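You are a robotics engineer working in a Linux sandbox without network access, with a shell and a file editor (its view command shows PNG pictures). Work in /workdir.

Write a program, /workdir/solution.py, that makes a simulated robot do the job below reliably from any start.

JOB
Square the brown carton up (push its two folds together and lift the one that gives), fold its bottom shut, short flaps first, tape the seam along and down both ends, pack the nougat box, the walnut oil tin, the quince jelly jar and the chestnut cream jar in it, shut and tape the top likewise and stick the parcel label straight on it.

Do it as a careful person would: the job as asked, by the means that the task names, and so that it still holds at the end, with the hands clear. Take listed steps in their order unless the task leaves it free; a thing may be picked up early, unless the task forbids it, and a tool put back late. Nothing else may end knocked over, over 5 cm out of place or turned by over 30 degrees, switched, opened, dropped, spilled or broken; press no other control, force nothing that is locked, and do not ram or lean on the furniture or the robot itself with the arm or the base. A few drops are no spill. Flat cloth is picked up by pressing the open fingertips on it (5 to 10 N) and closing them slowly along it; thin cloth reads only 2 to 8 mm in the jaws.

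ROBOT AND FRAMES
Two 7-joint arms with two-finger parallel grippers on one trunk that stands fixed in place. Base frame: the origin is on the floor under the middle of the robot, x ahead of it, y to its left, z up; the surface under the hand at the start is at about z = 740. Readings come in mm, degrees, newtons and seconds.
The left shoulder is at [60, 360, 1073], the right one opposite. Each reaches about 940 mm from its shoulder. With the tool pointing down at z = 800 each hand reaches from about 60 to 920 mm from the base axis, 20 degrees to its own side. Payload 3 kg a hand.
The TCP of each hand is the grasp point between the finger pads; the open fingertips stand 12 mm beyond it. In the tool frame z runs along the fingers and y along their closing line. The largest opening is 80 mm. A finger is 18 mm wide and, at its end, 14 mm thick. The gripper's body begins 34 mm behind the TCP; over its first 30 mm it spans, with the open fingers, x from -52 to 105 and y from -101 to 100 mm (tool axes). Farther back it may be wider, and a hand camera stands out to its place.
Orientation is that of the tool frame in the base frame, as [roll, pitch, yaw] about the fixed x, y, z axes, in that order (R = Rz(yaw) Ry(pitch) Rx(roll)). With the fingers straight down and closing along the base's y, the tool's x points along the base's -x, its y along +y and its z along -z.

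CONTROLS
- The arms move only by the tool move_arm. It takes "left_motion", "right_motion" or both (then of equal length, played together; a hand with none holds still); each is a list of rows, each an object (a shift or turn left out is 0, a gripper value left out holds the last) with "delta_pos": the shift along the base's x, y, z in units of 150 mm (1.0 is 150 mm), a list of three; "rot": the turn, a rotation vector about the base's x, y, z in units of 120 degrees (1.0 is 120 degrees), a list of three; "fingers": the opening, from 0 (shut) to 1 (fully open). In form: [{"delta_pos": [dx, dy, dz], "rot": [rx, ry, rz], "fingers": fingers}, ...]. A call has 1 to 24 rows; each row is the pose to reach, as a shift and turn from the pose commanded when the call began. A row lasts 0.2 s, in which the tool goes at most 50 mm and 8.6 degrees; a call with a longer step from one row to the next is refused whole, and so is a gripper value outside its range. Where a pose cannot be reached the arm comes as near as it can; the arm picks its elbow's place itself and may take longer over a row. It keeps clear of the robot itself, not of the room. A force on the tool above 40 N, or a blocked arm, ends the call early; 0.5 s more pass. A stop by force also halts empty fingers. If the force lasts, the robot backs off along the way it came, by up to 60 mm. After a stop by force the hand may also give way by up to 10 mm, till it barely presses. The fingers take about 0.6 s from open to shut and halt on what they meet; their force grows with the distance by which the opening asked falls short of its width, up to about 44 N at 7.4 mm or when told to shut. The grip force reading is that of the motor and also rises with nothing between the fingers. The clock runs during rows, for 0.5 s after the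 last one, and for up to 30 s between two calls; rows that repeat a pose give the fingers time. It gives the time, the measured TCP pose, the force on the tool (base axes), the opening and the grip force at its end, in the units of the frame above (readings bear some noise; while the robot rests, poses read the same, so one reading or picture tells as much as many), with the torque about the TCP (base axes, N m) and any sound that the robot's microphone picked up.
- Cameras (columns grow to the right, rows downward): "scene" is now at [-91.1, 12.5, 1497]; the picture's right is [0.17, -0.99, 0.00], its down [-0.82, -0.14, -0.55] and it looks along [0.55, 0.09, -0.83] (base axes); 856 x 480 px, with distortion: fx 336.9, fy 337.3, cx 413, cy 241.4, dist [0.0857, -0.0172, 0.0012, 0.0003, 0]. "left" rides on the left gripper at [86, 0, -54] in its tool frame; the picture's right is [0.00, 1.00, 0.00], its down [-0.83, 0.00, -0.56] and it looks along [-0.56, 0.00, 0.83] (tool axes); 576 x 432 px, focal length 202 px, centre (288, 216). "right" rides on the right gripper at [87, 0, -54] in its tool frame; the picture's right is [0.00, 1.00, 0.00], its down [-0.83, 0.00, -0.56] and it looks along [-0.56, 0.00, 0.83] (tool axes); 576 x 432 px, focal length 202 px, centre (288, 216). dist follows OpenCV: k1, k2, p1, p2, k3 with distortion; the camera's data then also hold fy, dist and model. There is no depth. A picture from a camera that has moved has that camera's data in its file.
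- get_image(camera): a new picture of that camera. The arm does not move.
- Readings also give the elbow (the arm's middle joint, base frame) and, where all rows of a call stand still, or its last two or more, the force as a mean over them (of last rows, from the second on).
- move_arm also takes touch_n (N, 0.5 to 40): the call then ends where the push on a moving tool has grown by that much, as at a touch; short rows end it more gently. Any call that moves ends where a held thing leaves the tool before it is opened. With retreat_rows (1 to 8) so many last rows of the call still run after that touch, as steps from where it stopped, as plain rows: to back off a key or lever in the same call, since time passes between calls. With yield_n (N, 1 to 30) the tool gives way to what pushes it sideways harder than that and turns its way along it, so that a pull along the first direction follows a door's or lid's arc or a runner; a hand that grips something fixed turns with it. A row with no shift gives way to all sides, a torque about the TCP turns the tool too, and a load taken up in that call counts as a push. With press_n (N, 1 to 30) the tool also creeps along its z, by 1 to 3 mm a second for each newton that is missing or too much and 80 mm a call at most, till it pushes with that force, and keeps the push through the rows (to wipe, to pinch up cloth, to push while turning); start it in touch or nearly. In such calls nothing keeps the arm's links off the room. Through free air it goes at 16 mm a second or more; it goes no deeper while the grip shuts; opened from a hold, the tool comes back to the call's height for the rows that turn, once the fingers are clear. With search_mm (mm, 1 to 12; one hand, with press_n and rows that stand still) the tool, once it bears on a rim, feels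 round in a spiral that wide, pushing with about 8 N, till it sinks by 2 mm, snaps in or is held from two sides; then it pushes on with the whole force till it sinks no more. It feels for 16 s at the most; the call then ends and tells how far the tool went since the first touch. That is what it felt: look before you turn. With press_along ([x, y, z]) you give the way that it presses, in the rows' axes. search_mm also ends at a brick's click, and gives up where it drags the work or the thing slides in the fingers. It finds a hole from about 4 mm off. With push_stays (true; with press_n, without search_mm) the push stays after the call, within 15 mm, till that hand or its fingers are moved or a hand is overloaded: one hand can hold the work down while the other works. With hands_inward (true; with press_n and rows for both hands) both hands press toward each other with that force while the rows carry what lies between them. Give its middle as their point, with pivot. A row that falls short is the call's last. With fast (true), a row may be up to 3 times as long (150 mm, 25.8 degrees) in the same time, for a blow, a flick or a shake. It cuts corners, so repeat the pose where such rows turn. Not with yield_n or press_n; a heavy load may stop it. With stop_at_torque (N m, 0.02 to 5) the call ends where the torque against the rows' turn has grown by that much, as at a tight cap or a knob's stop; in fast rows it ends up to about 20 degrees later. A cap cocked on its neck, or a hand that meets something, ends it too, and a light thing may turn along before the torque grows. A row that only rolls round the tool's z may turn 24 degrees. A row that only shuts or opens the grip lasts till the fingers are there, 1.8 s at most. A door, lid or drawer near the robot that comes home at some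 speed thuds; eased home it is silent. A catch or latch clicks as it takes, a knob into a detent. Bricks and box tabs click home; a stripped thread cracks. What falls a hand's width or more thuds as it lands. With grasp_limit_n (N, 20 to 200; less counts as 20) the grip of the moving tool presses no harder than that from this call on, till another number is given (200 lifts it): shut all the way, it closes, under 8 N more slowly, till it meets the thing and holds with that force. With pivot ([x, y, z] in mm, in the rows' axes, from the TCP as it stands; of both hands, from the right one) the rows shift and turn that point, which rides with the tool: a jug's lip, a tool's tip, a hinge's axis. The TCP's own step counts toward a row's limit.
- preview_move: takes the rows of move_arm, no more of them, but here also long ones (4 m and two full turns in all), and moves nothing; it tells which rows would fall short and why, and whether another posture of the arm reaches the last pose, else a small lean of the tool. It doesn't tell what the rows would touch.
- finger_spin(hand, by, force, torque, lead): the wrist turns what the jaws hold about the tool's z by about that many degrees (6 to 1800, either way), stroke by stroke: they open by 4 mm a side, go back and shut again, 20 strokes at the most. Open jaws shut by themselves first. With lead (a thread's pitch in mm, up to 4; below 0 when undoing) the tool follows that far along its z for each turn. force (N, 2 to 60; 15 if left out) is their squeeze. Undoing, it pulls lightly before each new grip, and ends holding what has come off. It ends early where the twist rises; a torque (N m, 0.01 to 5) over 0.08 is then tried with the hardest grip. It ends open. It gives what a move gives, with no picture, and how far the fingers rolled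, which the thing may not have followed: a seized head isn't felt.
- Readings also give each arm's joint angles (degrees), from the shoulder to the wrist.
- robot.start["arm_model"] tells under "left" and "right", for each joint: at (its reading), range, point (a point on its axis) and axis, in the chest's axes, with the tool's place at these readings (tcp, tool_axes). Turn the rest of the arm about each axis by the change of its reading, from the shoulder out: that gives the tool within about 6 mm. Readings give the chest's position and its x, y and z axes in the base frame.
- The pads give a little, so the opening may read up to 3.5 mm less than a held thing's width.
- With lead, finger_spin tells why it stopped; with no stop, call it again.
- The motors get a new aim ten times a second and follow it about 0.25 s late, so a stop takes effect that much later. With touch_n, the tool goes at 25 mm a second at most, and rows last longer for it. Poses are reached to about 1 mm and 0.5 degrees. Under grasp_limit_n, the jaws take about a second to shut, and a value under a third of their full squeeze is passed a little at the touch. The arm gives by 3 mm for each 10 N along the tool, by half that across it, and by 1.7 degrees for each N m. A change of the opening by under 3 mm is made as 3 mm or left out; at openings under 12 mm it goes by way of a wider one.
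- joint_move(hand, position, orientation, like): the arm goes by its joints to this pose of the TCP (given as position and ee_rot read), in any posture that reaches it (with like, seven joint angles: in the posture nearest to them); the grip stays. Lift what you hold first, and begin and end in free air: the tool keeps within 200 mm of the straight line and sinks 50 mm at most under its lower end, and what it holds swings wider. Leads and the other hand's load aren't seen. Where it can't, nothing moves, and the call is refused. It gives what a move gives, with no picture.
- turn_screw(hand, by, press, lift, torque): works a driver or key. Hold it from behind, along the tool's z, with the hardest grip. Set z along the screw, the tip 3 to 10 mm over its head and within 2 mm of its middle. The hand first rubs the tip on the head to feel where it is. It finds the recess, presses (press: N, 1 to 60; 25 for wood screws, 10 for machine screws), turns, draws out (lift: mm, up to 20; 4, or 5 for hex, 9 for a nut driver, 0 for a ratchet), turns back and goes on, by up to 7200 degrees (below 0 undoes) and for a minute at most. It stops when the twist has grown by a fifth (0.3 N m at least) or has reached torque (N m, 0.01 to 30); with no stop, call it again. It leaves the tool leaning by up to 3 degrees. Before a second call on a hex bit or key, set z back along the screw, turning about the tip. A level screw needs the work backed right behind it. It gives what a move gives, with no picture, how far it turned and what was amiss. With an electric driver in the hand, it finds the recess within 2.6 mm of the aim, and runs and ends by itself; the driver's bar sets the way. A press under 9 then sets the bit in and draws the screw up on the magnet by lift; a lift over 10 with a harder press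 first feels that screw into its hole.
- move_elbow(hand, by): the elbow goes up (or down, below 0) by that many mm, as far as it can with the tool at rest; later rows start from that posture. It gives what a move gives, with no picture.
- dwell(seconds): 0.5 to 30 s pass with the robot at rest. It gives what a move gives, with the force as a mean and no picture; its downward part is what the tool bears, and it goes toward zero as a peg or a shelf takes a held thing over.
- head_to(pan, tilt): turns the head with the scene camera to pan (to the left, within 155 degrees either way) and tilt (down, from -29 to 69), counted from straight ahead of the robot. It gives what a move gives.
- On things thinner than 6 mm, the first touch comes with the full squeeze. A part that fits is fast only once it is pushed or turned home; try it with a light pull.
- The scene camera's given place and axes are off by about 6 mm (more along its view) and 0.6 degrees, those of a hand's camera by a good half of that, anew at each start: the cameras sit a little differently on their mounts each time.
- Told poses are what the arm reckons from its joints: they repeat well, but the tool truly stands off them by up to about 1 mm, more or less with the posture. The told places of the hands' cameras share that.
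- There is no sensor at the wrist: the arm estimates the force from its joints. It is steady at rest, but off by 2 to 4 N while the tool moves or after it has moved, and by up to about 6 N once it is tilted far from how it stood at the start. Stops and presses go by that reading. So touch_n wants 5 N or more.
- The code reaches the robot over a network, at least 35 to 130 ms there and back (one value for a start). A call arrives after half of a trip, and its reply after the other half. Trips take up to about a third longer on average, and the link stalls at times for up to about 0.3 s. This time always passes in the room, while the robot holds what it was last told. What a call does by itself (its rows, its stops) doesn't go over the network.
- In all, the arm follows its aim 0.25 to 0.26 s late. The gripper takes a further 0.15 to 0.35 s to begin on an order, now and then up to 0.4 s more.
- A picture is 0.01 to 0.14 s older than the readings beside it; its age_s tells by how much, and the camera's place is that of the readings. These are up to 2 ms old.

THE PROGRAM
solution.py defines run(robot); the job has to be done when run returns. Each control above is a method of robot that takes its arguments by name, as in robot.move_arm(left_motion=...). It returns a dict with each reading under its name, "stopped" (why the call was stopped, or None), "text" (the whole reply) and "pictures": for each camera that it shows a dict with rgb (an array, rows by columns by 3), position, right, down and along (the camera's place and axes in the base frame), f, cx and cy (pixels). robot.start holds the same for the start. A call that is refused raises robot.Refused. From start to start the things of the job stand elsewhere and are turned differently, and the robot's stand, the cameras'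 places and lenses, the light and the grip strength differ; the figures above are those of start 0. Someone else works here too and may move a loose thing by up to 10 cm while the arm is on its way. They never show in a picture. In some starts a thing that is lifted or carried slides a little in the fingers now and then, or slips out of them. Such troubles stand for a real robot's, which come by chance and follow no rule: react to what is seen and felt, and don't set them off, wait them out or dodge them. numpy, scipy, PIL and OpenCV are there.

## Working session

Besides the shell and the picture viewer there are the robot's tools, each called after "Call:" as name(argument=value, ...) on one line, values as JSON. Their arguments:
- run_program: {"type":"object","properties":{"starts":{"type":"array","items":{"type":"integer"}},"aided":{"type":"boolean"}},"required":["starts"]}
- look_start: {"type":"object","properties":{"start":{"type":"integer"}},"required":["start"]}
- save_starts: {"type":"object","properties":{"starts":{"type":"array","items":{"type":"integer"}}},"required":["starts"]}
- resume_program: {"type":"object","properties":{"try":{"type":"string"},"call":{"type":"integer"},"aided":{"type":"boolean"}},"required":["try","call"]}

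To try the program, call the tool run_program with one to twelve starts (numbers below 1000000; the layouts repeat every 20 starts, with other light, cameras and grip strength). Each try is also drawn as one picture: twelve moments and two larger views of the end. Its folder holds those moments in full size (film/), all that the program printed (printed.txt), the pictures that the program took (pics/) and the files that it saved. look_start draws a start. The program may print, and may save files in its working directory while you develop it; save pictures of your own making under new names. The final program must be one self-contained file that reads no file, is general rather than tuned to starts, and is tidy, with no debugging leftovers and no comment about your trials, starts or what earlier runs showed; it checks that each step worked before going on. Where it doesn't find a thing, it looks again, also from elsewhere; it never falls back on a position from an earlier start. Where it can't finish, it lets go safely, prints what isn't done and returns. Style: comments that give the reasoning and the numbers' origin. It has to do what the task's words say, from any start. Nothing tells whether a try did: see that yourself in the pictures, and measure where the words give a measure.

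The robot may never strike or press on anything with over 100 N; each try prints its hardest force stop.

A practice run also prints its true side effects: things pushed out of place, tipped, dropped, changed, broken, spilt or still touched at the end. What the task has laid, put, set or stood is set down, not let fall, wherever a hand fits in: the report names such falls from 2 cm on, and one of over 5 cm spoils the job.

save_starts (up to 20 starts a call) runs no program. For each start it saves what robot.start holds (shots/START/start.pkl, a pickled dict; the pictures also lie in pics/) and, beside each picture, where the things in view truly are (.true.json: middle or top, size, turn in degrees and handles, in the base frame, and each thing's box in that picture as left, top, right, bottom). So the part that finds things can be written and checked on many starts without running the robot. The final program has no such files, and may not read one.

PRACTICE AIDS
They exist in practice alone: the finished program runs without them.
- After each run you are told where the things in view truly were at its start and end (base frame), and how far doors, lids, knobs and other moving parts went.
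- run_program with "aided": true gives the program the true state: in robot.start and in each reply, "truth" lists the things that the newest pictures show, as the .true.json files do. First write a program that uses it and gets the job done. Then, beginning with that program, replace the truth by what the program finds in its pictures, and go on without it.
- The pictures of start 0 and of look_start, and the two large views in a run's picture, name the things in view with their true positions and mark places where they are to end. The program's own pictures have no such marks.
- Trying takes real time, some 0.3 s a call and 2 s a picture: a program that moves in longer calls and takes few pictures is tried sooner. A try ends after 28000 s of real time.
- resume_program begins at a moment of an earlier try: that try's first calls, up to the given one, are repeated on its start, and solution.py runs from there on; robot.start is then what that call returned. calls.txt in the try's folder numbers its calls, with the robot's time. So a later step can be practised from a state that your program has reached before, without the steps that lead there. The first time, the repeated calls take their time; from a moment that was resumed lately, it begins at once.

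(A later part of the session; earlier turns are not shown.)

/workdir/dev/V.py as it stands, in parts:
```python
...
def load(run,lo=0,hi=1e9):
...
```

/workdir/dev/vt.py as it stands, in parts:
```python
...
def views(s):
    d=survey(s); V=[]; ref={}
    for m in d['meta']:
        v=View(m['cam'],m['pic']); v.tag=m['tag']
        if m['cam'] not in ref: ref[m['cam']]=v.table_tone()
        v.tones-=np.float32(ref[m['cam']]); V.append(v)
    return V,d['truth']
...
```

Call:
run_program(starts=[20,22,23,25,27,28,29,32,34,35], aided=true)

```text
start 20: the program ran to its end; ended at 893 s after 466 calls; force stops 0; side effects: none; picture: runs/088_start20/film.png
truly, at the start (base frame, mm): brown carton middle [420.0, -57.0, 742.0], turned -92.0 degrees; nougat box middle [260.0, 105.0, 757.0], turned -107.0 degrees; brown carton inside top [376.0, -56.0, 818.0], turned -92.0 degrees; walnut oil tin middle [510.0, 254.0, 773.0], turned -23.0 degrees; quince jelly jar middle [346.0, 102.0, 771.0], turned 167.0 degrees; chestnut cream jar middle [334.0, 205.0, 771.0], turned 157.0 degrees; parcel label middle [468.0, 135.0, 815.0], turned -79.0 degrees; leaflet middle [712.0, -142.0, 873.0], turned -91.0 degrees; brown carton back top flap middle [504.0, -210.0, 751.0], turned to 0.0 degrees (shut 90.0, open 0.0); label feeder middle [506.0, 142.0, 777.0], turned -79.0 degrees; brown carton front top flap middle [509.0, -60.0, 742.0], turned to 0.0 degrees (shut 90.0, open 0.0); brown carton left top flap middle [506.0, -25.0, 748.0], turned to 0.0 degrees (shut 90.0, open 0.0); brown carton back wall middle [416.0, -207.0, 751.0], turned to 178.0 degrees (shut 90.0, open 0.0); brown carton left wall middle [421.0, -22.0, 748.0], turned to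 2.0 degrees (shut 90.0, open 0.0); red tape gun middle [402.0, -414.0, 769.0], turned 13.0 degrees; brown carton back bottom flap middle [327.0, -204.0, 751.0], turned to 0.0 degrees (shut 90.0, open 0.0)
truly, at the end (base frame, mm): brown carton middle [396.0, -198.0, 866.0], turned -60.0 degrees; nougat box middle [260.0, 105.0, 757.0], turned -107.0 degrees; brown carton inside top [462.0, -159.0, 911.0], turned -60.0 degrees; walnut oil tin middle [510.0, 254.0, 773.0], turned -23.0 degrees; quince jelly jar middle [346.0, 102.0, 771.0], turned 167.0 degrees; chestnut cream jar middle [334.0, 205.0, 771.0], turned 157.0 degrees; parcel label middle [468.0, 135.0, 815.0], turned -79.0 degrees; brown carton left bottom flap middle [425.0, -96.0, 913.0], turned to 89.9 degrees (shut 90.0, open 0.0); brown carton left wall middle [406.0, -63.0, 866.0], turned to 89.9 degrees (shut 90.0, open 0.0); brown carton right bottom flap middle [499.0, -223.0, 913.0], turned to 89.9 degrees (shut 90.0, open 0.0); brown carton right wall middle [519.0, -256.0, 866.0], turned to 89.9 degrees (shut 90.0, open 0.0); brown carton front bottom flap middle [429.0, -179.0, 917.0], turned to 90.2 degrees (shut 90.0, open 0.0); brown carton back bottom flap middle [495.0, -140.0, 917.0], turned to 90.0 degrees (shut 90.0, open 0.0); label feeder middle [506.0, 142.0, 777.0], turned -79.0 degrees; brown carton back wall middle [528.0, -120.0, 866.0], turned to 90.1 degrees (shut 90.0, open 0.0); brown carton left top flap middle [406.0, -63.0, 782.0], turned to -0.0 degrees (shut 90.0, open 0.0)
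truly, parts that move: brown carton back top flap turns from 90 (shut) to 0 (open) degrees: 0 at the start, 0 to 2.8 on the way, 1 at the end; brown carton front top flap turns from 90 (shut) to 0 (open) degrees: 0 at the start, 0 to 6.4 on the way, 1.3 at the end; brown carton left top flap turns from 90 (shut) to 0 (open) degrees: 0 at the start, 0 to 0 on the way, -0 at the end; brown carton back wall turns from 90 (shut) to 0 (open) degrees: 178 at the start, 48.1 to 178 on the way, 90.1 at the end; brown carton left wall turns from 90 (shut) to 0 (open) degrees: 2 at the start, 2 to 131.9 on the way, 89.9 at the end; brown carton back bottom flap turns from 90 (shut) to 0 (open) degrees: 0 at the start, -0.7 to 90 on the way, 90 at the end; brown carton right wall turns from 90 (shut) to 0 (open) degrees: 2 at the start, 2 to 131.9 on the way, 89.9 at the end; brown carton front bottom flap turns from 90 (shut) to 0 (open) degrees: 0 at the start, -1.5 to 90.3 on the way, 90.2 at the end
While trying to tape the seam: stopped in row 9 (right hand): the held thing left the tool; the commanded pose is now the measured one
While trying to tape the seam: the right arm has no posture for this step
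While trying to tape the seam: the right arm has no posture for this step
While trying to tape the seam: the right arm has no posture for this step
While trying to tape the seam: the right arm has no posture for this step
While trying to tape the seam: the right arm has no posture for this step
While trying to tape the seam: the right arm has no posture for this step
While trying to tape the seam: the right arm has no posture for this step
While trying to tape the seam: the right arm has no posture for this step
While trying to tape the seam: the right arm has no posture for this step

start 22: the program ran to its end; ended at 161 s after 99 calls; force stops 0; side effects: none; picture: runs/088_start22/film.png
truly, at the start (base frame, mm): brown carton middle [383.0, -120.0, 742.0], turned -69.0 degrees; nougat box middle [454.0, 354.0, 757.0], turned 41.0 degrees; brown carton inside top [341.0, -136.0, 818.0], turned -69.0 degrees; walnut oil tin middle [437.0, 119.0, 773.0], turned 15.0 degrees; quince jelly jar middle [351.0, 124.0, 771.0], turned 138.0 degrees; chestnut cream jar middle [348.0, 247.0, 771.0], turned -177.0 degrees; parcel label middle [564.0, 139.0, 815.0], turned -75.0 degrees; brown carton back top flap middle [519.0, -228.0, 751.0], turned to 0.0 degrees (shut 90.0, open 0.0); brown carton back wall middle [436.0, -260.0, 751.0], turned to 178.0 degrees (shut 90.0, open 0.0); brown carton front top flap middle [465.0, -88.0, 742.0], turned to 0.0 degrees (shut 90.0, open 0.0); brown carton left top flap middle [449.0, -57.0, 748.0], turned to 0.0 degrees (shut 90.0, open 0.0); label feeder middle [601.0, 149.0, 777.0], turned -75.0 degrees; brown carton left wall middle [370.0, -87.0, 748.0], turned to 2.0 degrees (shut 90.0,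 open 0.0); brown carton back bottom flap middle [353.0, -292.0, 751.0], turned to 0.0 degrees (shut 90.0, open 0.0); brown carton front bottom flap middle [300.0, -152.0, 742.0], turned to 0.0 degrees (shut 90.0, open 0.0); brown carton left bottom flap middle [291.0, -118.0, 748.0], turned to 0.0 degrees (shut 90.0, open 0.0)
truly, at the end (base frame, mm): nougat box middle [454.0, 354.0, 757.0], turned 41.0 degrees; brown carton inside top [449.0, -242.0, 818.0], turned -86.0 degrees; walnut oil tin middle [437.0, 119.0, 773.0], turned 15.0 degrees; quince jelly jar middle [351.0, 124.0, 771.0], turned 138.0 degrees; chestnut cream jar middle [348.0, 247.0, 771.0], turned -177.0 degrees; parcel label middle [564.0, 139.0, 815.0], turned -75.0 degrees; red tape gun middle [461.0, -750.0, 769.0], turned -165.0 degrees; brown carton left bottom flap middle [406.0, -210.0, 748.0], turned to 0.0 degrees (shut 90.0, open 0.0); brown carton left wall middle [491.0, -204.0, 748.0], turned to 2.0 degrees (shut 90.0, open 0.0); label feeder middle [601.0, 149.0, 777.0], turned -75.0 degrees; brown carton left top flap middle [576.0, -198.0, 748.0], turned to 0.0 degrees (shut 90.0, open 0.0); brown carton back bottom flap middle [416.0, -395.0, 751.0], turned to 0.0 degrees (shut 90.0, open 0.0); brown carton front bottom flap middle [405.0, -246.0, 742.0], turned to 0.0 degrees (shut 90.0, open 0.0)
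truly, parts that move: brown carton back top flap turns from 90 (shut) to 0 (open) degrees: 0 at the start, 0 to 0 on the way, 0 at the end; brown carton back wall turns from 90 (shut) to 0 (open) degrees: 178 at the start, 178 to 178 on the way, 178 at the end; brown carton front top flap turns from 90 (shut) to 0 (open) degrees: 0 at the start, 0 to 0 on the way, 0 at the end; brown carton left top flap turns from 90 (shut) to 0 (open) degrees: 0 at the start, 0 to 0 on the way, 0 at the end; brown carton left wall turns from 90 (shut) to 0 (open) degrees: 2 at the start, 2 to 2 on the way, 2 at the end; brown carton back bottom flap turns from 90 (shut) to 0 (open) degrees: 0 at the start, 0 to 0 on the way, 0 at the end; brown carton front bottom flap turns from 90 (shut) to 0 (open) degrees: 0 at the start, 0 to 0 on the way, 0 at the end; brown carton left bottom flap turns from 90 (shut) to 0 (open) degrees: 0 at the start, 0 to 0 on the way, 0 at the end

start 23: the program ran to its end; ended at 1839 s after 1010 calls; force stops 0; side effects: none; picture: runs/088_start23/film.png
truly, at the start (base frame, mm): brown carton middle [559.0, -110.0, 742.0], turned -111.0 degrees; nougat box middle [510.0, 194.0, 757.0], turned 128.0 degrees; brown carton inside top [518.0, -94.0, 818.0], turned -111.0 degrees; walnut oil tin middle [547.0, 72.0, 773.0], turned -87.0 degrees; quince jelly jar middle [422.0, 58.0, 771.0], turned -117.0 degrees; chestnut cream jar middle [396.0, 141.0, 771.0], turned -4.0 degrees; parcel label middle [637.0, 147.0, 815.0], turned -115.0 degrees; brown carton back top flap middle [587.0, -282.0, 751.0], turned to 0.0 degrees (shut 90.0, open 0.0); brown carton back wall middle [504.0, -250.0, 751.0], turned to 178.0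 degrees (shut 90.0, open 0.0); brown carton front top flap middle [642.0, -143.0, 742.0], turned to 0.0 degrees (shut 90.0, open 0.0); brown carton left top flap middle [651.0, -108.0, 748.0], turned to 0.0 degrees (shut 90.0, open 0.0); brown carton left wall middle [572.0, -77.0, 748.0], turned to 2.0 degrees (shut 90.0, open 0.0); label feeder middle [672.0, 131.0, 777.0], turned -115.0 degrees; brown carton back bottom flap middle [422.0, -217.0, 751.0], turned to 0.0 degrees (shut 90.0, open 0.0); red tape gun middle [581.0, -508.0, 769.0], turned 2.0 degrees; brown carton front bottom flap middle [477.0, -78.0, 742.0], turned to 0.0 degrees (shut 90.0, open 0.0)
truly, at the end (base frame, mm): brown carton middle [430.0, -191.0, 792.0], turned 119.0 degrees; parcel label middle [637.0, 147.0, 815.0], turned -115.0 degrees; brown carton front top flap middle [463.0, -173.0, 843.0], turned to 90.0 degrees (shut 90.0, open 0.0); brown carton left top flap middle [533.0, -218.0, 839.0], turned to 89.7 degrees (shut 90.0, open 0.0); brown carton right top flap middle [462.0, -89.0, 839.0], turned to 89.7 degrees (shut 90.0, open 0.0); brown carton back top flap middle [531.0, -135.0, 843.0], turned to 89.9 degrees (shut 90.0, open 0.0); brown carton left wall middle [551.0, -252.0, 792.0], turned to 89.7 degrees (shut 90.0, open 0.0); brown carton right wall middle [443.0, -56.0, 792.0], turned to 89.7 degrees (shut 90.0, open 0.0)
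truly, parts that move: brown carton back top flap turns from 90 (shut) to 0 (open) degrees: 0 at the start, -102.9 to 90 on the way, 89.9 at the end; brown carton back wall turns from 90 (shut) to 0 (open) degrees: 178 at the start, 47.5 to 178 on the way, 90.3 at the end; brown carton front top flap turns from 90 (shut) to 0 (open) degrees: 0 at the start, -100.3 to 90 on the way, 90 at the end; brown carton left top flap turns from 90 (shut) to 0 (open) degrees: 0 at the start, -0.1 to 109.3 on the way, 89.7 at the end; brown carton left wall turns from 90 (shut) to 0 (open) degrees: 2 at the start, 2 to 132.5 on the way, 89.7 at the end; brown carton back bottom flap turns from 90 (shut) to 0 (open) degrees: 0 at the start, -2.2 to 89.8 on the way, 89.8 at the end; brown carton front bottom flap turns from 90 (shut) to 0 (open) degrees: 0 at the start, -1.5 to 90.1 on the way, 89.9 at the end; brown carton left bottom flap turns from 90 (shut) to 0 (open) degrees: 0 at the start, 0 to 109.6 on the way, 89.7 at the end
While trying to bend the long flaps: left hand out of reach, approached as far as the arm can: row 2 (row 2: the arm would meet the other arm; short by 18.0 mm and 2.0 degrees)
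While trying to tape the seam: stopped in row 6 (right hand): the held thing left the tool; the commanded pose is now the measured one
While trying to tape the seam: the right arm has no posture for this step

start 25: the program ran to its end; ended at 1352 s after 754 calls; force stops 0; side effects: none; picture: runs/088_start25/film.png
truly, at the start (base frame, mm): brown carton middle [389.0, -236.0, 742.0], turned -78.0 degrees; nougat box middle [380.0, 33.0, 757.0], turned 178.0 degrees; brown carton inside top [345.0, -246.0, 818.0], turned -78.0 degrees; walnut oil tin middle [429.0, -63.0, 773.0], turned 1.0 degrees; quince jelly jar middle [284.0, 11.0, 771.0], turned -72.0 degrees; chestnut cream jar middle [342.0, 148.0, 771.0], turned 40.0 degrees; parcel label middle [542.0, 18.0, 815.0], turned -68.0 degrees; label feeder middle [577.0, 32.0, 777.0], turned -68.0 degrees; brown carton back wall middle [420.0, -383.0, 751.0], turned to 178.0 degrees (shut 90.0, open 0.0); brown carton back top flap middle [506.0, -365.0, 751.0], turned to 0.0 degrees (shut 90.0, open 0.0); red tape gun middle [427.0, -587.0, 769.0], turned 25.0 degrees; brown carton back bottom flap middle [333.0, -401.0, 751.0], turned to 0.0 degrees (shut 90.0, open 0.0); leaflet middle [717.0, -340.0, 873.0], turned -93.0 degrees; brown carton left top flap middle [464.0, -184.0, 748.0], turned to 0.0 degrees (shut 90.0, open 0.0); brown carton left wall middle [381.0, -202.0, 748.0], turned to 2.0 degrees (shut 90.0, open 0.0); brown carton front top flap middle [475.0, -218.0, 742.0], turned to 0.0 degrees (shut 90.0, open 0.0)
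truly, at the end (base frame, mm): brown carton middle [389.0, -367.0, 792.0], turned 89.0 degrees; nougat box middle [380.0, 33.0, 757.0], turned 178.0 degrees; walnut oil tin middle [288.0, -82.0, 773.0], turned 1.0 degrees; quince jelly jar middle [284.0, 11.0, 771.0], turned -72.0 degrees; chestnut cream jar middle [342.0, 148.0, 771.0], turned 40.0 degrees; parcel label middle [542.0, 18.0, 815.0], turned -68.0 degrees; brown carton left top flap middle [464.0, -480.0, 877.0], turned to -0.1 degrees (shut 90.0, open 0.0); brown carton right top flap middle [468.0, -257.0, 877.0], turned to -0.2 degrees (shut 90.0, open 0.0); brown carton front top flap middle [390.0, -367.0, 881.0], turned to 1.1 degrees (shut 90.0, open 0.0); brown carton left wall middle [464.0, -480.0, 792.0], turned to 89.7 degrees (shut 90.0, open 0.0); brown carton right wall middle [468.0, -257.0, 792.0], turned to 89.7 degrees (shut 90.0, open 0.0); label feeder middle [577.0, 32.0, 777.0], turned -68.0 degrees; red tape gun middle [431.0, -855.0, 769.0], turned -168.0 degrees; brown carton back top flap middle [573.0, -370.0, 866.0], turned to -53.4 degrees (shut 90.0, open 0.0)
truly, parts that move: brown carton back wall turns from 90 (shut) to 0 (open) degrees: 178 at the start, 47.5 to 178 on the way, 90.3 at the end; brown carton back top flap turns from 90 (shut) to 0 (open) degrees: 0 at the start, -106.8 to 2.8 on the way, -53.4 at the end; brown carton back bottom flap turns from 90 (shut) to 0 (open) degrees: 0 at the start, -2.6 to 90.3 on the way, 90 at the end; brown carton left top flap turns from 90 (shut) to 0 (open) degrees: 0 at the start, -0.3 to 0.1 on the way, -0.1 at the end; brown carton left wall turns from 90 (shut) to 0 (open) degrees: 2 at the start, 2 to 132.5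 on the way, 89.7 at the end; brown carton front top flap turns from 90 (shut) to 0 (open) degrees: 0 at the start, -0.6 to 6.6 on the way, 1.1 at the end; brown carton front bottom flap turns from 90 (shut) to 0 (open) degrees: 0 at the start, -1.5 to 90.1 on the way, 90 at the end; brown carton left bottom flap turns from 90 (shut) to 0 (open) degrees: 0 at the start, 0 to 109.6 on the way, 89.7 at the end
While moving the tape gun: stopped in row 2 (right hand): the held thing left the tool; the commanded pose is now the measured one
While trying to tape the seam: stopped in row 4 (right hand): the held thing left the tool; the commanded pose is now the measured one
While trying to tape the seam: stopped in row 4 (right hand): the held thing left the tool; the commanded pose is now the measured one
While trying to bend the long flaps: left hand out of reach, approached as far as the arm can: row 5 (row 5: the arm would meet the other arm; short by 43.0 mm and 0.0 degrees)
While trying to bend the long flaps: left hand out of reach, approached as far as the arm can: row 5 (row 5: the arm would meet the other arm; short by 44.0 mm and 0.0 degrees)
While trying to bend the long flaps: left hand out of reach, approached as far as the arm can: row 5 (row 5: the arm would meet the other arm; short by 43.0 mm and 0.0 degrees)
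While trying to bend the long flaps: left hand out of reach, approached as far as the arm can: row 5 (row 5: the arm would meet the other arm; short by 41.0 mm and 0.0 degrees)

start 27: the program ran to its end; ended at 2028 s after 1105 calls; force stops 0; side effects: none; picture: runs/088_start27/film.png
truly, at the start (base frame, mm): brown carton middle [421.0, -110.0, 742.0], turned -64.0 degrees; nougat box middle [330.0, 257.0, 757.0], turned 119.0 degrees; brown carton inside top [381.0, -130.0, 818.0], turned -64.0 degrees; walnut oil tin middle [427.0, 104.0, 773.0], turned -80.0 degrees; quince jelly jar middle [328.0, 80.0, 771.0], turned 30.0 degrees; chestnut cream jar middle [431.0, 268.0, 771.0], turned 85.0 degrees; parcel label middle [550.0, 133.0, 815.0], turned -82.0 degrees; brown carton back top flap middle [567.0, -207.0, 751.0], turned to 0.0 degrees (shut 90.0, open 0.0); brown carton back wall middle [487.0, -245.0, 751.0], turned to 178.0 degrees (shut 90.0, open 0.0); brown carton back bottom flap middle [407.0, -284.0, 751.0], turned to 0.0 degrees (shut 90.0, open 0.0); brown carton front top flap middle [501.0, -72.0, 742.0], turned to 0.0 degrees (shut 90.0, open 0.0); label feeder middle [587.0, 139.0, 777.0], turned -82.0 degrees; brown carton left top flap middle [483.0, -42.0, 748.0], turned to 0.0 degrees (shut 90.0, open 0.0); leaflet middle [792.0, -160.0, 873.0], turned -83.0 degrees; brown carton left wall middle [406.0, -79.0, 748.0], turned to 2.0 degrees (shut 90.0, open 0.0); brown carton front bottom flap middle [341.0, -149.0, 742.0], turned to 0.0 degrees (shut 90.0, open 0.0)
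truly, at the end (base frame, mm): brown carton middle [531.0, -143.0, 792.0], turned -56.0 degrees; parcel label middle [433.0, -200.0, 845.0], turned -146.0 degrees; red tape gun middle [491.0, -510.0, 769.0], turned 33.0 degrees
truly, parts that move: brown carton back top flap turns from 90 (shut) to 0 (open) degrees: 0 at the start, -105.4 to 90.1 on the way, 90 at the end; brown carton back wall turns from 90 (shut) to 0 (open) degrees: 178 at the start, 47.9 to 178 on the way, 90.3 at the end; brown carton back bottom flap turns from 90 (shut) to 0 (open) degrees: 0 at the start, -1.7 to 90 on the way, 89.9 at the end; brown carton front top flap turns from 90 (shut) to 0 (open) degrees: 0 at the start, -99 to 90.1 on the way, 89.9 at the end; brown carton left top flap turns from 90 (shut) to 0 (open) degrees: 0 at the start, -0.6 to 109.9 on the way, 89.7 at the end; brown carton left wall turns from 90 (shut) to 0 (open) degrees: 2 at the start, 2 to 132.1 on the way, 89.7 at the end; brown carton front bottom flap turns from 90 (shut) to 0 (open) degrees: 0 at the start, -2.1 to 90 on the way, 90 at the end; brown carton left bottom flap turns from 90 (shut) to 0 (open) degrees: 0 at the start, 0 to 110.4 on the way, 89.7 at the end
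While trying to bend the long flaps: left hand out of reach, approached as far as the arm can: row 6 (row 6: the arm would meet the other arm; short by 39.0 mm and 1.0 degrees)

start 28: the program ran to its end; ended at 2142 s after 1182 calls; force stops 0; side effects: none; picture: runs/088_start28/film.png
truly, at the start (base frame, mm): brown carton middle [558.0, -106.0, 742.0], turned -74.0 degrees; nougat box middle [417.0, 208.0, 757.0], turned -9.0 degrees; brown carton inside top [515.0, -118.0, 818.0], turned -74.0 degrees; walnut oil tin middle [427.0, 12.0, 773.0], turned -22.0 degrees; quince jelly jar middle [473.0, 93.0, 771.0], turned 105.0 degrees; chestnut cream jar middle [363.0, 110.0, 771.0], turned 141.0 degrees; parcel label middle [587.0, 123.0, 815.0], turned -93.0 degrees; brown carton back bottom flap middle [513.0, -274.0, 751.0], turned to 0.0 degrees (shut 90.0, open 0.0); brown carton back wall middle [598.0, -250.0, 751.0], turned to 178.0 degrees (shut 90.0, open 0.0); brown carton front bottom flap middle [472.0, -130.0, 742.0], turned to 0.0 degrees (shut 90.0, open 0.0); label feeder middle [625.0, 121.0, 777.0], turned -93.0 degrees; brown carton left bottom flap middle [466.0, -95.0, 748.0], turned to 0.0 degrees (shut 90.0, open 0.0); brown carton back top flap middle [684.0, -226.0, 751.0], turned to 0.0 degrees (shut 90.0, open 0.0); brown carton left wall middle [548.0, -72.0, 748.0], turned to 2.0 degrees (shut 90.0, open 0.0); brown carton front top flap middle [643.0, -82.0, 742.0], turned to 0.0 degrees (shut 90.0, open 0.0); brown carton left top flap middle [630.0, -49.0, 748.0], turned to 0.0 degrees (shut 90.0, open 0.0)
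truly, at the end (base frame, mm): brown carton middle [536.0, -143.0, 792.0], turned -55.0 degrees; parcel label middle [442.0, -205.0, 845.0], turned -145.0 degrees; red tape gun middle [553.0, -580.0, 769.0], turned 5.0 degrees
truly, parts that move: brown carton back bottom flap turns from 90 (shut) to 0 (open) degrees: 0 at the start, -0.7 to 90.2 on the way, 90 at the end; brown carton back wall turns from 90 (shut) to 0 (open) degrees: 178 at the start, 48 to 178 on the way, 90.2 at the end; brown carton front bottom flap turns from 90 (shut) to 0 (open) degrees: 0 at the start, -1.5 to 90 on the way, 90 at the end; brown carton left bottom flap turns from 90 (shut) to 0 (open) degrees: 0 at the start, 0 to 109.2 on the way, 89.7 at the end; brown carton back top flap turns from 90 (shut) to 0 (open) degrees: 0 at the start, -104.8 to 90 on the way, 89.9 at the end; brown carton left wall turns from 90 (shut) to 0 (open) degrees: 2 at the start, 2 to 132 on the way, 89.8 at the end; brown carton front top flap turns from 90 (shut) to 0 (open) degrees: 0 at the start, -100.8 to 90 on the way, 89.9 at the end; brown carton left top flap turns from 90 (shut) to 0 (open) degrees: 0 at the start, 0 to 110.4 on the way, 89.7 at the end
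While trying to bend the long flaps: left hand out of reach, approached as far as the arm can: row 5 (row 5: the arm would meet the other arm; short by 5.0 mm and 0.0 degrees)

start 29: the program ran to its end; ended at 2115 s after 1163 calls; force stops 0; side effects: none; picture: runs/088_start29/film.png
truly, at the start (base frame, mm): brown carton middle [535.0, -125.0, 742.0], turned -90.0 degrees; nougat box middle [557.0, 164.0, 757.0], turned 108.0 degrees; brown carton inside top [490.0, -125.0, 818.0], turned -90.0 degrees; walnut oil tin middle [568.0, 49.0, 773.0], turned 64.0 degrees; quince jelly jar middle [472.0, 117.0, 771.0], turned 51.0 degrees; chestnut cream jar middle [472.0, 238.0, 771.0], turned -177.0 degrees; parcel label middle [643.0, 110.0, 815.0], turned -90.0 degrees; brown carton back wall middle [535.0, -275.0, 751.0], turned to 178.0 degrees (shut 90.0, open 0.0); brown carton back top flap middle [624.0, -275.0, 751.0], turned to 0.0 degrees (shut 90.0, open 0.0); brown carton back bottom flap middle [446.0, -275.0, 751.0], turned to 0.0 degrees (shut 90.0, open 0.0); brown carton front top flap middle [624.0, -125.0, 742.0], turned to 0.0 degrees (shut 90.0, open 0.0); brown carton left wall middle [535.0, -90.0, 748.0], turned to 2.0 degrees (shut 90.0, open 0.0); brown carton left top flap middle [620.0, -90.0, 748.0], turned to 0.0 degrees (shut 90.0, open 0.0); brown carton front bottom flap middle [446.0, -125.0, 742.0], turned to 0.0 degrees (shut 90.0, open 0.0); brown carton left bottom flap middle [450.0, -90.0, 748.0], turned to 0.0 degrees (shut 90.0, open 0.0); label feeder middle [681.0, 110.0, 777.0], turned -90.0 degrees
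truly, at the end (base frame, mm): brown carton middle [539.0, -141.0, 792.0], turned -56.0 degrees; parcel label middle [441.0, -198.0, 845.0], turned -145.0 degrees; red tape gun middle [563.0, -526.0, 769.0], turned 10.0 degrees
truly, parts that move: brown carton back wall turns from 90 (shut) to 0 (open) degrees: 178 at the start, 47.8 to 178 on the way, 90.3 at the end; brown carton back top flap turns from 90 (shut) to 0 (open) degrees: 0 at the start, -105.8 to 90.2 on the way, 90 at the end; brown carton back bottom flap turns from 90 (shut) to 0 (open) degrees: 0 at the start, -0.6 to 90.2 on the way, 90 at the end; brown carton front top flap turns from 90 (shut) to 0 (open) degrees: 0 at the start, -100.5 to 89.8 on the way, 89.7 at the end; brown carton left wall turns from 90 (shut) to 0 (open) degrees: 2 at the start, 2 to 132.2 on the way, 89.7 at the end; brown carton left top flap turns from 90 (shut) to 0 (open) degrees: 0 at the start, -0.1 to 110 on the way, 89.7 at the end; brown carton front bottom flap turns from 90 (shut) to 0 (open) degrees: 0 at the start, -2.5 to 90.2 on the way, 90 at the end; brown carton left bottom flap turns from 90 (shut) to 0 (open) degrees: 0 at the start, 0 to 109.9 on the way, 89.7 at the end
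While trying to tape the seam: the tape gun does not sit in the hand as it should
While trying to bend the long flaps: left hand out of reach, approached as far as the arm can: row 5 (row 5: the arm would meet the other arm; short by 8.0 mm and 0.0 degrees)

start 32: the program ran to its end; ended at 167 s after 98 calls; force stops 0; side effects: none; picture: runs/088_start32/film.png
truly, at the start (base frame, mm): brown carton middle [356.0, -67.0, 742.0], turned -91.0 degrees; nougat box middle [301.0, 184.0, 757.0], turned 35.0 degrees; brown carton inside top [312.0, -66.0, 818.0], turned -91.0 degrees; walnut oil tin middle [491.0, 358.0, 773.0], turned 97.0 degrees; quince jelly jar middle [284.0, 272.0, 771.0], turned -173.0 degrees; chestnut cream jar middle [343.0, 407.0, 771.0], turned -53.0 degrees; parcel label middle [393.0, 175.0, 815.0], turned -95.0 degrees; brown carton left top flap middle [442.0, -33.0, 748.0], turned to 0.0 degrees (shut 90.0, open 0.0); brown carton front top flap middle [445.0, -68.0, 742.0], turned to 0.0 degrees (shut 90.0, open 0.0); label feeder middle [431.0, 171.0, 777.0], turned -95.0 degrees; brown carton left wall middle [357.0, -32.0, 748.0], turned to 2.0 degrees (shut 90.0, open 0.0); leaflet middle [806.0, 18.0, 873.0], turned -94.0 degrees; brown carton back top flap middle [444.0, -218.0, 751.0], turned to 0.0 degrees (shut 90.0, open 0.0); brown carton left bottom flap middle [272.0, -31.0, 748.0], turned to 0.0 degrees (shut 90.0, open 0.0); brown carton front bottom flap middle [267.0, -66.0, 742.0], turned to 0.0 degrees (shut 90.0, open 0.0); brown carton back wall middle [355.0, -217.0, 751.0], turned to 178.0 degrees (shut 90.0, open 0.0)
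truly, at the end (base frame, mm): nougat box middle [301.0, 184.0, 757.0], turned 35.0 degrees; brown carton inside top [449.0, -228.0, 818.0], turned -91.0 degrees; walnut oil tin middle [491.0, 358.0, 773.0], turned 97.0 degrees; quince jelly jar middle [284.0, 272.0, 771.0], turned -173.0 degrees; chestnut cream jar middle [343.0, 407.0, 771.0], turned -53.0 degrees; parcel label middle [393.0, 175.0, 815.0], turned -95.0 degrees; red tape gun middle [439.0, -720.0, 769.0], turned 170.0 degrees; label feeder middle [431.0, 171.0, 777.0], turned -95.0 degrees; brown carton left bottom flap middle [410.0, -192.0, 748.0], turned to 0.0 degrees (shut 90.0, open 0.0); brown carton left wall middle [495.0, -193.0, 748.0], turned to 2.0 degrees (shut 90.0, open 0.0); brown carton front bottom flap middle [405.0, -227.0, 742.0], turned to 0.0 degrees (shut 90.0, open 0.0); brown carton left top flap middle [579.0, -195.0, 748.0], turned to 0.0 degrees (shut 90.0, open 0.0); brown carton back bottom flap middle [403.0, -377.0, 751.0], turned to 0.0 degrees (shut 90.0, open 0.0)
truly, parts that move: brown carton left top flap turns from 90 (shut) to 0 (open) degrees: 0 at the start, 0 to 0 on the way, 0 at the end; brown carton front top flap turns from 90 (shut) to 0 (open) degrees: 0 at the start, 0 to 0 on the way, 0 at the end; brown carton left wall turns from 90 (shut) to 0 (open) degrees: 2 at the start, 2 to 2 on the way, 2 at the end; brown carton back top flap turns from 90 (shut) to 0 (open) degrees: 0 at the start, 0 to 0 on the way, 0 at the end; brown carton left bottom flap turns from 90 (shut) to 0 (open) degrees: 0 at the start, 0 to 0 on the way, 0 at the end; brown carton front bottom flap turns from 90 (shut) to 0 (open) degrees: 0 at the start, 0 to 0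 on the way, 0 at the end; brown carton back wall turns from 90 (shut) to 0 (open) degrees: 178 at the start, 178 to 178 on the way, 178 at the end; brown carton back bottom flap turns from 90 (shut) to 0 (open) degrees: 0 at the start, 0 to 0 on the way, 0 at the end

start 34: the program ran to its end; ended at 1206 s after 657 calls; force stops 0; side effects: none; picture: runs/088_start34/film.png
truly, at the start (base frame, mm): brown carton middle [385.0, -175.0, 742.0], turned -90.0 degrees; nougat box middle [349.0, 55.0, 757.0], turned 97.0 degrees; brown carton inside top [340.0, -175.0, 818.0], turned -90.0 degrees; walnut oil tin middle [287.0, 76.0, 773.0], turned 100.0 degrees; quince jelly jar middle [496.0, 162.0, 771.0], turned -3.0 degrees; chestnut cream jar middle [259.0, 161.0, 771.0], turned 148.0 degrees; parcel label middle [493.0, 60.0, 815.0], turned -90.0 degrees; leaflet middle [734.0, -250.0, 873.0], turned -90.0 degrees; brown carton back top flap middle [474.0, -325.0, 751.0], turned to 0.0 degrees (shut 90.0, open 0.0); brown carton front top flap middle [474.0, -175.0, 742.0], turned to 0.0 degrees (shut 90.0, open 0.0); label feeder middle [531.0, 60.0, 777.0], turned -90.0 degrees; brown carton left top flap middle [470.0, -140.0, 748.0], turned to 0.0 degrees (shut 90.0, open 0.0); brown carton back wall middle [385.0, -325.0, 751.0], turned to 178.0 degrees (shut 90.0, open 0.0); brown carton left wall middle [385.0, -140.0, 748.0], turned to 2.0 degrees (shut 90.0, open 0.0); brown carton back bottom flap middle [296.0, -325.0, 751.0], turned to 0.0 degrees (shut 90.0, open 0.0); brown carton front bottom flap middle [296.0, -175.0, 742.0], turned to 0.0 degrees (shut 90.0, open 0.0)
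truly, at the end (base frame, mm): brown carton middle [405.0, -352.0, 793.0], turned 91.0 degrees; nougat box middle [349.0, 55.0, 757.0], turned 97.0 degrees; walnut oil tin middle [287.0, 76.0, 773.0], turned 100.0 degrees; quince jelly jar middle [496.0, 162.0, 771.0], turned -3.0 degrees; chestnut cream jar middle [259.0, 161.0, 771.0], turned 148.0 degrees; parcel label middle [493.0, 60.0, 815.0], turned -90.0 degrees; brown carton right top flap middle [480.0, -238.0, 877.0], turned to 0.0 degrees (shut 90.0, open 0.0); brown carton left top flap middle [484.0, -462.0, 877.0], turned to -0.1 degrees (shut 90.0, open 0.0); brown carton front top flap middle [405.0, -352.0, 882.0], turned to 0.3 degrees (shut 90.0, open 0.0); label feeder middle [531.0, 60.0, 777.0], turned -90.0 degrees; brown carton right wall middle [480.0, -238.0, 793.0], turned to 89.8 degrees (shut 90.0, open 0.0); brown carton left wall middle [484.0, -462.0, 793.0], turned to 89.8 degrees (shut 90.0, open 0.0); red tape gun middle [437.0, -852.0, 769.0], turned -166.0 degrees; brown carton back top flap middle [588.0, -348.0, 867.0], turned to -51.3 degrees (shut 90.0, open 0.0)
truly, parts that move: brown carton back top flap turns from 90 (shut) to 0 (open) degrees: 0 at the start, -102.9 to 2.3 on the way, -51.3 at the end; brown carton front top flap turns from 90 (shut) to 0 (open) degrees: 0 at the start, -0.1 to 6.7 on the way, 0.3 at the end; brown carton left top flap turns from 90 (shut) to 0 (open) degrees: 0 at the start, -0.3 to 0 on the way, -0.1 at the end; brown carton back wall turns from 90 (shut) to 0 (open) degrees: 178 at the start, 47.6 to 178 on the way, 90.2 at the end; brown carton left wall turns from 90 (shut) to 0 (open) degrees: 2 at the start, 2 to 132.4 on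 the way, 89.8 at the end; brown carton back bottom flap turns from 90 (shut) to 0 (open) degrees: 0 at the start, -4.5 to 90 on the way, 89.9 at the end; brown carton front bottom flap turns from 90 (shut) to 0 (open) degrees: 0 at the start, -1.3 to 90 on the way, 89.9 at the end; brown carton left bottom flap turns from 90 (shut) to 0 (open) degrees: 0 at the start, 0 to 108.7 on the way, 89.7 at the end
While trying to bend the long flaps: left hand out of reach, approached as far as the arm can: row 1 (row 1: the arm would meet the other arm; short by 10.0 mm and 2.0 degrees)
While trying to bend the long flaps: left hand out of reach, approached as far as the arm can: row 5 (row 5: the arm would meet the other arm; short by 39.0 mm and 0.0 degrees)
While trying to bend the long flaps: left hand out of reach, approached as far as the arm can: row 5 (row 5: the arm would meet the other arm; short by 39.0 mm and 0.0 degrees)
While trying to bend the long flaps: left hand out of reach, approached as far as the arm can: row 5 (row 5: the arm would meet the other arm; short by 40.0 mm and 0.0 degrees)
While trying to bend the long flaps: left hand out of reach, approached as far as the arm can: row 5 (row 5: the arm would meet the other arm; short by 39.0 mm and 0.0 degrees)

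start 35: the program ran to its end; ended at 242 s after 152 calls; force stops 0; side effects: none; picture: runs/088_start35/film.png
truly, at the start (base frame, mm): brown carton middle [488.0, -181.0, 742.0], turned -96.0 degrees; nougat box middle [538.0, 51.0, 757.0], turned -99.0 degrees; brown carton inside top [444.0, -176.0, 818.0], turned -96.0 degrees; walnut oil tin middle [598.0, 160.0, 773.0], turned -86.0 degrees; quince jelly jar middle [450.0, 1.0, 771.0], turned -47.0 degrees; chestnut cream jar middle [445.0, 171.0, 771.0], turned 69.0 degrees; parcel label middle [646.0, 21.0, 815.0], turned -65.0 degrees; brown carton back wall middle [472.0, -330.0, 751.0], turned to 178.0 degrees (shut 90.0, open 0.0); brown carton back top flap middle [561.0, -339.0, 751.0], turned to 0.0 degrees (shut 90.0, open 0.0); brown carton back bottom flap middle [384.0, -320.0, 751.0], turned to 0.0 degrees (shut 90.0, open 0.0); brown carton front top flap middle [577.0, -190.0, 742.0], turned to 0.0 degrees (shut 90.0, open 0.0); brown carton left wall middle [492.0, -146.0, 748.0], turned to 2.0 degrees (shut 90.0, open 0.0); brown carton left top flap middle [577.0, -155.0, 748.0], turned to 0.0 degrees (shut 90.0, open 0.0); brown carton front bottom flap middle [400.0, -171.0, 742.0], turned to 0.0 degrees (shut 90.0, open 0.0); brown carton left bottom flap middle [408.0, -137.0, 748.0], turned to 0.0 degrees (shut 90.0, open 0.0); label feeder middle [680.0, 37.0, 777.0], turned -65.0 degrees
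truly, at the end (base frame, mm): nougat box middle [539.0, 267.0, 757.0], turned -99.0 degrees; brown carton inside top [447.0, -196.0, 818.0], turned -92.0 degrees; walnut oil tin middle [598.0, 160.0, 773.0], turned -86.0 degrees; quince jelly jar middle [452.0, 261.0, 771.0], turned -47.0 degrees; chestnut cream jar middle [445.0, 171.0, 771.0], turned 69.0 degrees; parcel label middle [646.0, 21.0, 815.0], turned -65.0 degrees; red tape gun middle [507.0, -700.0, 769.0], turned -165.0 degrees; brown carton left bottom flap middle [408.0, -159.0, 748.0], turned to 0.0 degrees (shut 90.0, open 0.0); brown carton left wall middle [493.0, -162.0, 748.0], turned to 2.0 degrees (shut 90.0, open 0.0); label feeder middle [680.0, 37.0, 777.0], turned -65.0 degrees; brown carton back bottom flap middle [398.0, -344.0, 751.0], turned to 0.0 degrees (shut 90.0, open 0.0); brown carton front bottom flap middle [403.0, -194.0, 742.0], turned to 0.0 degrees (shut 90.0, open 0.0); brown carton back wall middle [487.0, -347.0, 751.0], turned to 178.0 degrees (shut 90.0, open 0.0)
truly, parts that move: brown carton back wall turns from 90 (shut) to 0 (open) degrees: 178 at the start, 178 to 178 on the way, 178 at the end; brown carton back top flap turns from 90 (shut) to 0 (open) degrees: 0 at the start, 0 to 0 on the way, 0 at the end; brown carton back bottom flap turns from 90 (shut) to 0 (open) degrees: 0 at the start, 0 to 0 on the way, 0 at the end; brown carton front top flap turns from 90 (shut) to 0 (open) degrees: 0 at the start, 0 to 0 on the way, 0 at the end; brown carton left wall turns from 90 (shut) to 0 (open) degrees: 2 at the start, 2 to 2 on the way, 2 at the end; brown carton left top flap turns from 90 (shut) to 0 (open) degrees: 0 at the start, 0 to 0 on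 the way, 0 at the end; brown carton front bottom flap turns from 90 (shut) to 0 (open) degrees: 0 at the start, 0 to 0 on the way, 0 at the end; brown carton left bottom flap turns from 90 (shut) to 0 (open) degrees: 0 at the start, 0 to 0 on the way, 0 at the end
```

```bash
cd /workdir; for s in 22 32 35; do echo "# $s"; grep -v "plan\|check" runs/088_start$s/log.txt | tail -9 | cut -c1-170; done; echo; python3 dev/filt.py runs/088_start23/log.txt | tail -12
```

```text
# 22
                                    ~~~~~~~~~~^^^^^^^^^^^^^^^^^^^^^^^^^^^^^^^^^^^^^^^^^^^^^^^^^^^^^^^^^^^^^^^^^^^^^^^^^^^^^^^^^^^^^^^^^^^^^^^^^^^^^^^^^^^^^^^^^^^^^
  File "solution.py", line 1865, in <genexpr>
    f=KNOWN.get('brown carton'); fl=' / '.join(' '.join('%s%.0f'%(s[0],KNOWN['brown carton %s %s flap'%(s,end)]['now']) for s in SIDES) for end in('bottom','top')) if f e
                                               ~~~~~~~~^^^^^^^^^^^^^^^^^^^^^^^^^^^^^^^^^^^^^^^^^^^^^^^^^^^^^^^^^^^^^^^^^^^^^^^^^^^^^^^^
  File "solution.py", line 1865, in <genexpr>
    f=KNOWN.get('brown carton'); fl=' / '.join(' '.join('%s%.0f'%(s[0],KNOWN['brown carton %s %s flap'%(s,end)]['now']) for s in SIDES) for end in('bottom','top')) if f e
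                                                                       ~~~~~^^^^^^^^^^^^^^^^^^^^^^^^^^^^^^^^^^^
KeyError: 'brown carton right top flap'

# 32
                                   ~~~~~~~~~~^^^^^^^^^^^^^^^^^^^^^^^^^^^^^^^^^^^^^^^^^^^^^^^^^^^^^^^^^^^^^^^^^^^^^^^^^^^^^^^^^^^^^^^^^^^^^^^^^^^^^^^^^^^^^^^^^^^^^
  File "solution.py", line 1865, in <genexpr>
    f=KNOWN.get('brown carton'); fl=' / '.join(' '.join('%s%.0f'%(s[0],KNOWN['brown carton %s %s flap'%(s,end)]['now']) for s in SIDES) for end in('bottom','top')) if f e
                                               ~~~~~~~~^^^^^^^^^^^^^^^^^^^^^^^^^^^^^^^^^^^^^^^^^^^^^^^^^^^^^^^^^^^^^^^^^^^^^^^^^^^^^^^^
  File "solution.py", line 1865, in <genexpr>
    f=KNOWN.get('brown carton'); fl=' / '.join(' '.join('%s%.0f'%(s[0],KNOWN['brown carton %s %s flap'%(s,end)]['now']) for s in SIDES) for end in('bottom','top')) if f e
                                                                       ~~~~~^^^^^^^^^^^^^^^^^^^^^^^^^^^^^^^^^^^
KeyError: 'brown carton right bottom flap'

# 35
                                   ~~~~~~~~~~^^^^^^^^^^^^^^^^^^^^^^^^^^^^^^^^^^^^^^^^^^^^^^^^^^^^^^^^^^^^^^^^^^^^^^^^^^^^^^^^^^^^^^^^^^^^^^^^^^^^^^^^^^^^^^^^^^^^^
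  File "solution.py", line 1865, in <genexpr>
    f=KNOWN.get('brown carton'); fl=' / '.join(' '.join('%s%.0f'%(s[0],KNOWN['brown carton %s %s flap'%(s,end)]['now']) for s in SIDES) for end in('bottom','top')) if f e
                                               ~~~~~~~~^^^^^^^^^^^^^^^^^^^^^^^^^^^^^^^^^^^^^^^^^^^^^^^^^^^^^^^^^^^^^^^^^^^^^^^^^^^^^^^^
  File "solution.py", line 1865, in <genexpr>
    f=KNOWN.get('brown carton'); fl=' / '.join(' '.join('%s%.0f'%(s[0],KNOWN['brown carton %s %s flap'%(s,end)]['now']) for s in SIDES) for end in('bottom','top')) if f e
                                                                       ~~~~~^^^^^^^^^^^^^^^^^^^^^^^^^^^^^^^^^^^
KeyError: 'brown carton right bottom flap'


TROUBLE tape the seam the right arm has no posture for this step
  refused
  refused
  refused
  refused
  refused
  refused
  refused
  refused
  refused
  refused
GAVE UP the right arm finds no way to this step
```

```bash
cd /workdir && sed -i "s/KNOWN\['brown carton %s %s flap'%(s,end)\]\['now'\]/KNOWN.get('brown carton %s %s flap'%(s,end),{'now':0})['now']/" dev/aid.py; for s in 20 23 25; do echo "# $s"; grep -n -B4 -A12 "STOP" runs/088_start$s/log.txt | grep -v "check [lnwqc]\|  tape \|carton \[\|^[0-9]*-    .*#" | cut -d- -f2- | cut -c1-150 | sed 's/  */ /g; s/array//; s/\., /,/g' | head -34; done
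```

```text
# 20
 gun in hand: centre err [ 0.4 -0. 0.6] roller side err -1.9 [3. 0. 5.]
 #298 heard: snap
 plan right (14, True, ([-17,28,-4,71,-19,93,-60.]))
 #302 heard: thud
187: #302 STOP stopped in row 9 (right hand): the held thing left the tool; the commanded pose is now the measured one
TROUBLE tape the seam stopped in row 9 (right hand): the held thing left the tool; the commanded pose is now the measured one
 plan right (33, True, ([-23,-36,4,144,3,72,-21.]))
 plan left (34, False, ([ 27,-26,6,136,3,70,32.]))
 check tape gun [ 830.5 -574.1 -130.7] 0.24 0.38 ERR [ 193.5 -106.1] -68.7
# 23
 gun in hand: centre err [1.4 0.3 1.6] roller side err 1.3 [ 3. -2. 6.]
 #948 heard: snap
 plan right (14, True, ([-25,11,-16,96,-17,88,-53.]))
 #953 heard: thud
645: #953 STOP stopped in row 6 (right hand): the held thing left the tool; the commanded pose is now the measured one
TROUBLE tape the seam stopped in row 6 (right hand): the held thing left the tool; the commanded pose is now the measured one
 plan right (34, True, ([-22,-32,6,141,3,71,-18.]))
 plan left (34, False, ([ 28,-24,2,134,1,69,30.]))
 check tape gun [ 375.9 -883.8 144.1] 0.27 0.12 ERR [-284.1 -413.8] -8.9
ACT tape the seam go_on #961
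 plan right (34, True, ([-31,-25,-7,135,-3,70,-36.]))
 plan left (13, True, ([ 51,-5,-2,125,-13,33,-186.]))
# 25
 best 2 15
 plan right (15, False, ([-37,-23,0,134,0,69,-62.]))
 spot tape gun [ 427.4 -585.6 25.2] 0.56 0.91 ERR [0.4 1.4] 0.2
 took tape gun 22.1 36.9 [ 1. -0. 0.]
45: #95 STOP stopped in row 2 (right hand): the held thing left the tool; the commanded pose is now the measured one
TROUBLE gun stopped in row 2 (right hand): the held thing left the tool; the commanded pose is now the measured one
 spot tape gun [ 562.9 -752. 20.2] 0.15 0.4 ERR [161.9 94. ] 1.2
 spot tape gun [ 401.6 -847.2 -160.6] 0.71 0.96 ERR [ 0.6 -1.2] 0.4
 best 1 15
 plan right (15, False, ([ 16,16,-74,103,16,73,99.]))
 spot tape gun [ 400.9 -847.2 -160.8] 0.57 0.85 ERR [-0.1 -1.2] 0.2
 took tape gun 22.1 36.8 [ 0. 1. -0.]
 spot tape gun [ 420.5 -872. -165.4] 0.75 0.99 ERR [ 0.5 -2. ] -0.4
== 1 square the carton up #120 201s
ACT square the carton up go_on #120
 plan right (12, False, ([ 8,-38,0,146,0,73,-4.]))
 plan right (34, False, ([-50,-8,1,119,0,69,-49.]))
-
 plan right (13, True, ([-34,20,-12,83,-17,90,-58.]))
 spot tape gun [ 421.6 -868.6 -165.8] 0.69 0.87 ERR [1.6 1.4] -0.8
 took tape gun 22.1 37.2 [-1. 1. 2.]
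 hub [0.9 4.8 2.5] 0.46
196: #314 STOP stopped in row 4 (right hand): the held thing left the tool; the commanded pose is now the measured one
TROUBLE tape the seam stopped in row 4 (right hand): the held thing left the tool; the commanded pose is now the measured one
 plan right (34, True, ([-22,-35,1,143,0,72,-21.]))
 plan left (34, False, ([ 40,-24,-3,135,-1,69,37.]))
 check tape gun [ 421.1 -867.6 -167.8] 0.73 0.91 ERR [0.1 2.4] -0.8
-
 plan right (13, True, ([-32,21,-15,82,-16,91,-57.]))
 spot tape gun [ 421.9 -868.7 -167.3] 0.71 0.86 ERR [0.9 1.3] -0.3
 took tape gun 22.1 37.6 [-1. -2. 4.]
 hub [0.7 4.8 2.2] 0.43
217: #344 STOP stopped in row 4 (right hand): the held thing left the tool; the commanded pose is now the measured one
TROUBLE tape the seam stopped in row 4 (right hand): the held thing left the tool; the commanded pose is now the measured one
```

```bash
cd /workdir && cat > dev/gunlog.py <<'E'
exec(open('/workdir/dev/V.py').read())
for run,lo,hi in (('088_start20',296,330),('088_start23',946,975),('088_start25',90,100),('088_start25',305,352)):
    d=sorted(glob.glob('/workdir/runs/%s*'%run))[0]; f=open(d+'/views.pkl','rb'); last=None; print(run)
    while True:
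        try: r=pickle.load(f)
        except EOFError: break
        if lo<=r['n']<=hi:
            g=pickle.loads(r['truth'])['red tape gun']; s=(g['centre'],g['yaw'],g['tilt'],g['foot_top_z'],g['handles'])
            if s!=last: print(' ',r['n'],r['name'],*s)
            last=s
E
dev/rs; python3 dev/gunlog.py; grep -h "spot tape gun\|TROUBLE\|best" runs/088_start20/log.txt | sed -n 8,14p | cut -c1-120; grep "spot tape gun" runs/088_start23/log.txt | tail -2; sed -n '299,303p' runs/088_start20/calls.txt;  sed -n '309,315p;339,345p' runs/088_start25/calls.txt | tr '\n' ';'
```

```text
088_start20
  306 scene [637.0, -468.0, 1126.0] 118.0 91 [965.0, 1288.0] [[656.0, -503.0, 1213.0]]
  320 right [828.0, -544.0, 767.0] -126.0 176 [727.0, 808.0] [[896.0, -479.0, 761.0]]
088_start23
  957 scene [660.0, -470.0, 769.0] 153.0 0 [740.0, 798.0] [[752.0, -496.0, 769.0]]
088_start25
  100 right [401.0, -846.0, 769.0] -161.0 0 [740.0, 798.0] [[483.0, -799.0, 769.0]]
088_start25
  309 right [420.0, -870.0, 769.0] -165.0 0 [740.0, 798.0] [[506.0, -830.0, 769.0]]
  313 right [419.0, -869.0, 769.0] -166.0 0 [740.0, 798.0] [[506.0, -830.0, 769.0]]
  324 scene [421.0, -870.0, 769.0] -167.0 0 [740.0, 798.0] [[508.0, -832.0, 769.0]]
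  342 right [421.0, -869.0, 769.0] -167.0 0 [740.0, 798.0] [[508.0, -832.0, 769.0]]
  best 1 21
  best 1 19
  spot tape gun [ 688.7 -710.  -140.3] 0.7 0.71 ERR [-0.3  1. ] -0.3
TROUBLE tape the seam stopped in row 9 (right hand): the held thing left the tool; the commanded pose is now the measure
  spot tape gun [ 630.1 -834.4  -25. ] 0.2 0.11 ERR [-197.9 -290.4] -79.0
  spot tape gun [ 782.5 -582.6 -144. ] 0.18 0.1 ERR [-45.5 -38.6] -18.0
  spot tape gun [ 888.4 -467.6  166.1] 0.39 0.45 ERR [60.4 76.4] -67.9
  spot tape gun [ 660.1 -470.5  153.5] 0.58 0.87 ERR [ 0.1 -0.5] 0.5
  spot tape gun [ 659.7 -468.8  152.8] 0.66 0.65 ERR [-0.3  1.2] -0.2
299 572.2 s move_arm
300 573.6 s move_arm
301 575.1 s move_arm
302 577.5 s move_arm
303 579.9 s move_arm
309 596.9 s get_image;310 598.9 s move_arm;311 600.3 s move_arm;312 601.4 s dwell;313 601.5 s get_image;314 603.5 s move_arm;315 604.3 s move_arm;339 650.1 s move_arm;340 651.5 s move_arm;341 652.6 s dwell;342 652.7 s get_image;343 654.2 s move_arm;344 655.8 s move_arm;345 656.6 s move_arm;
```

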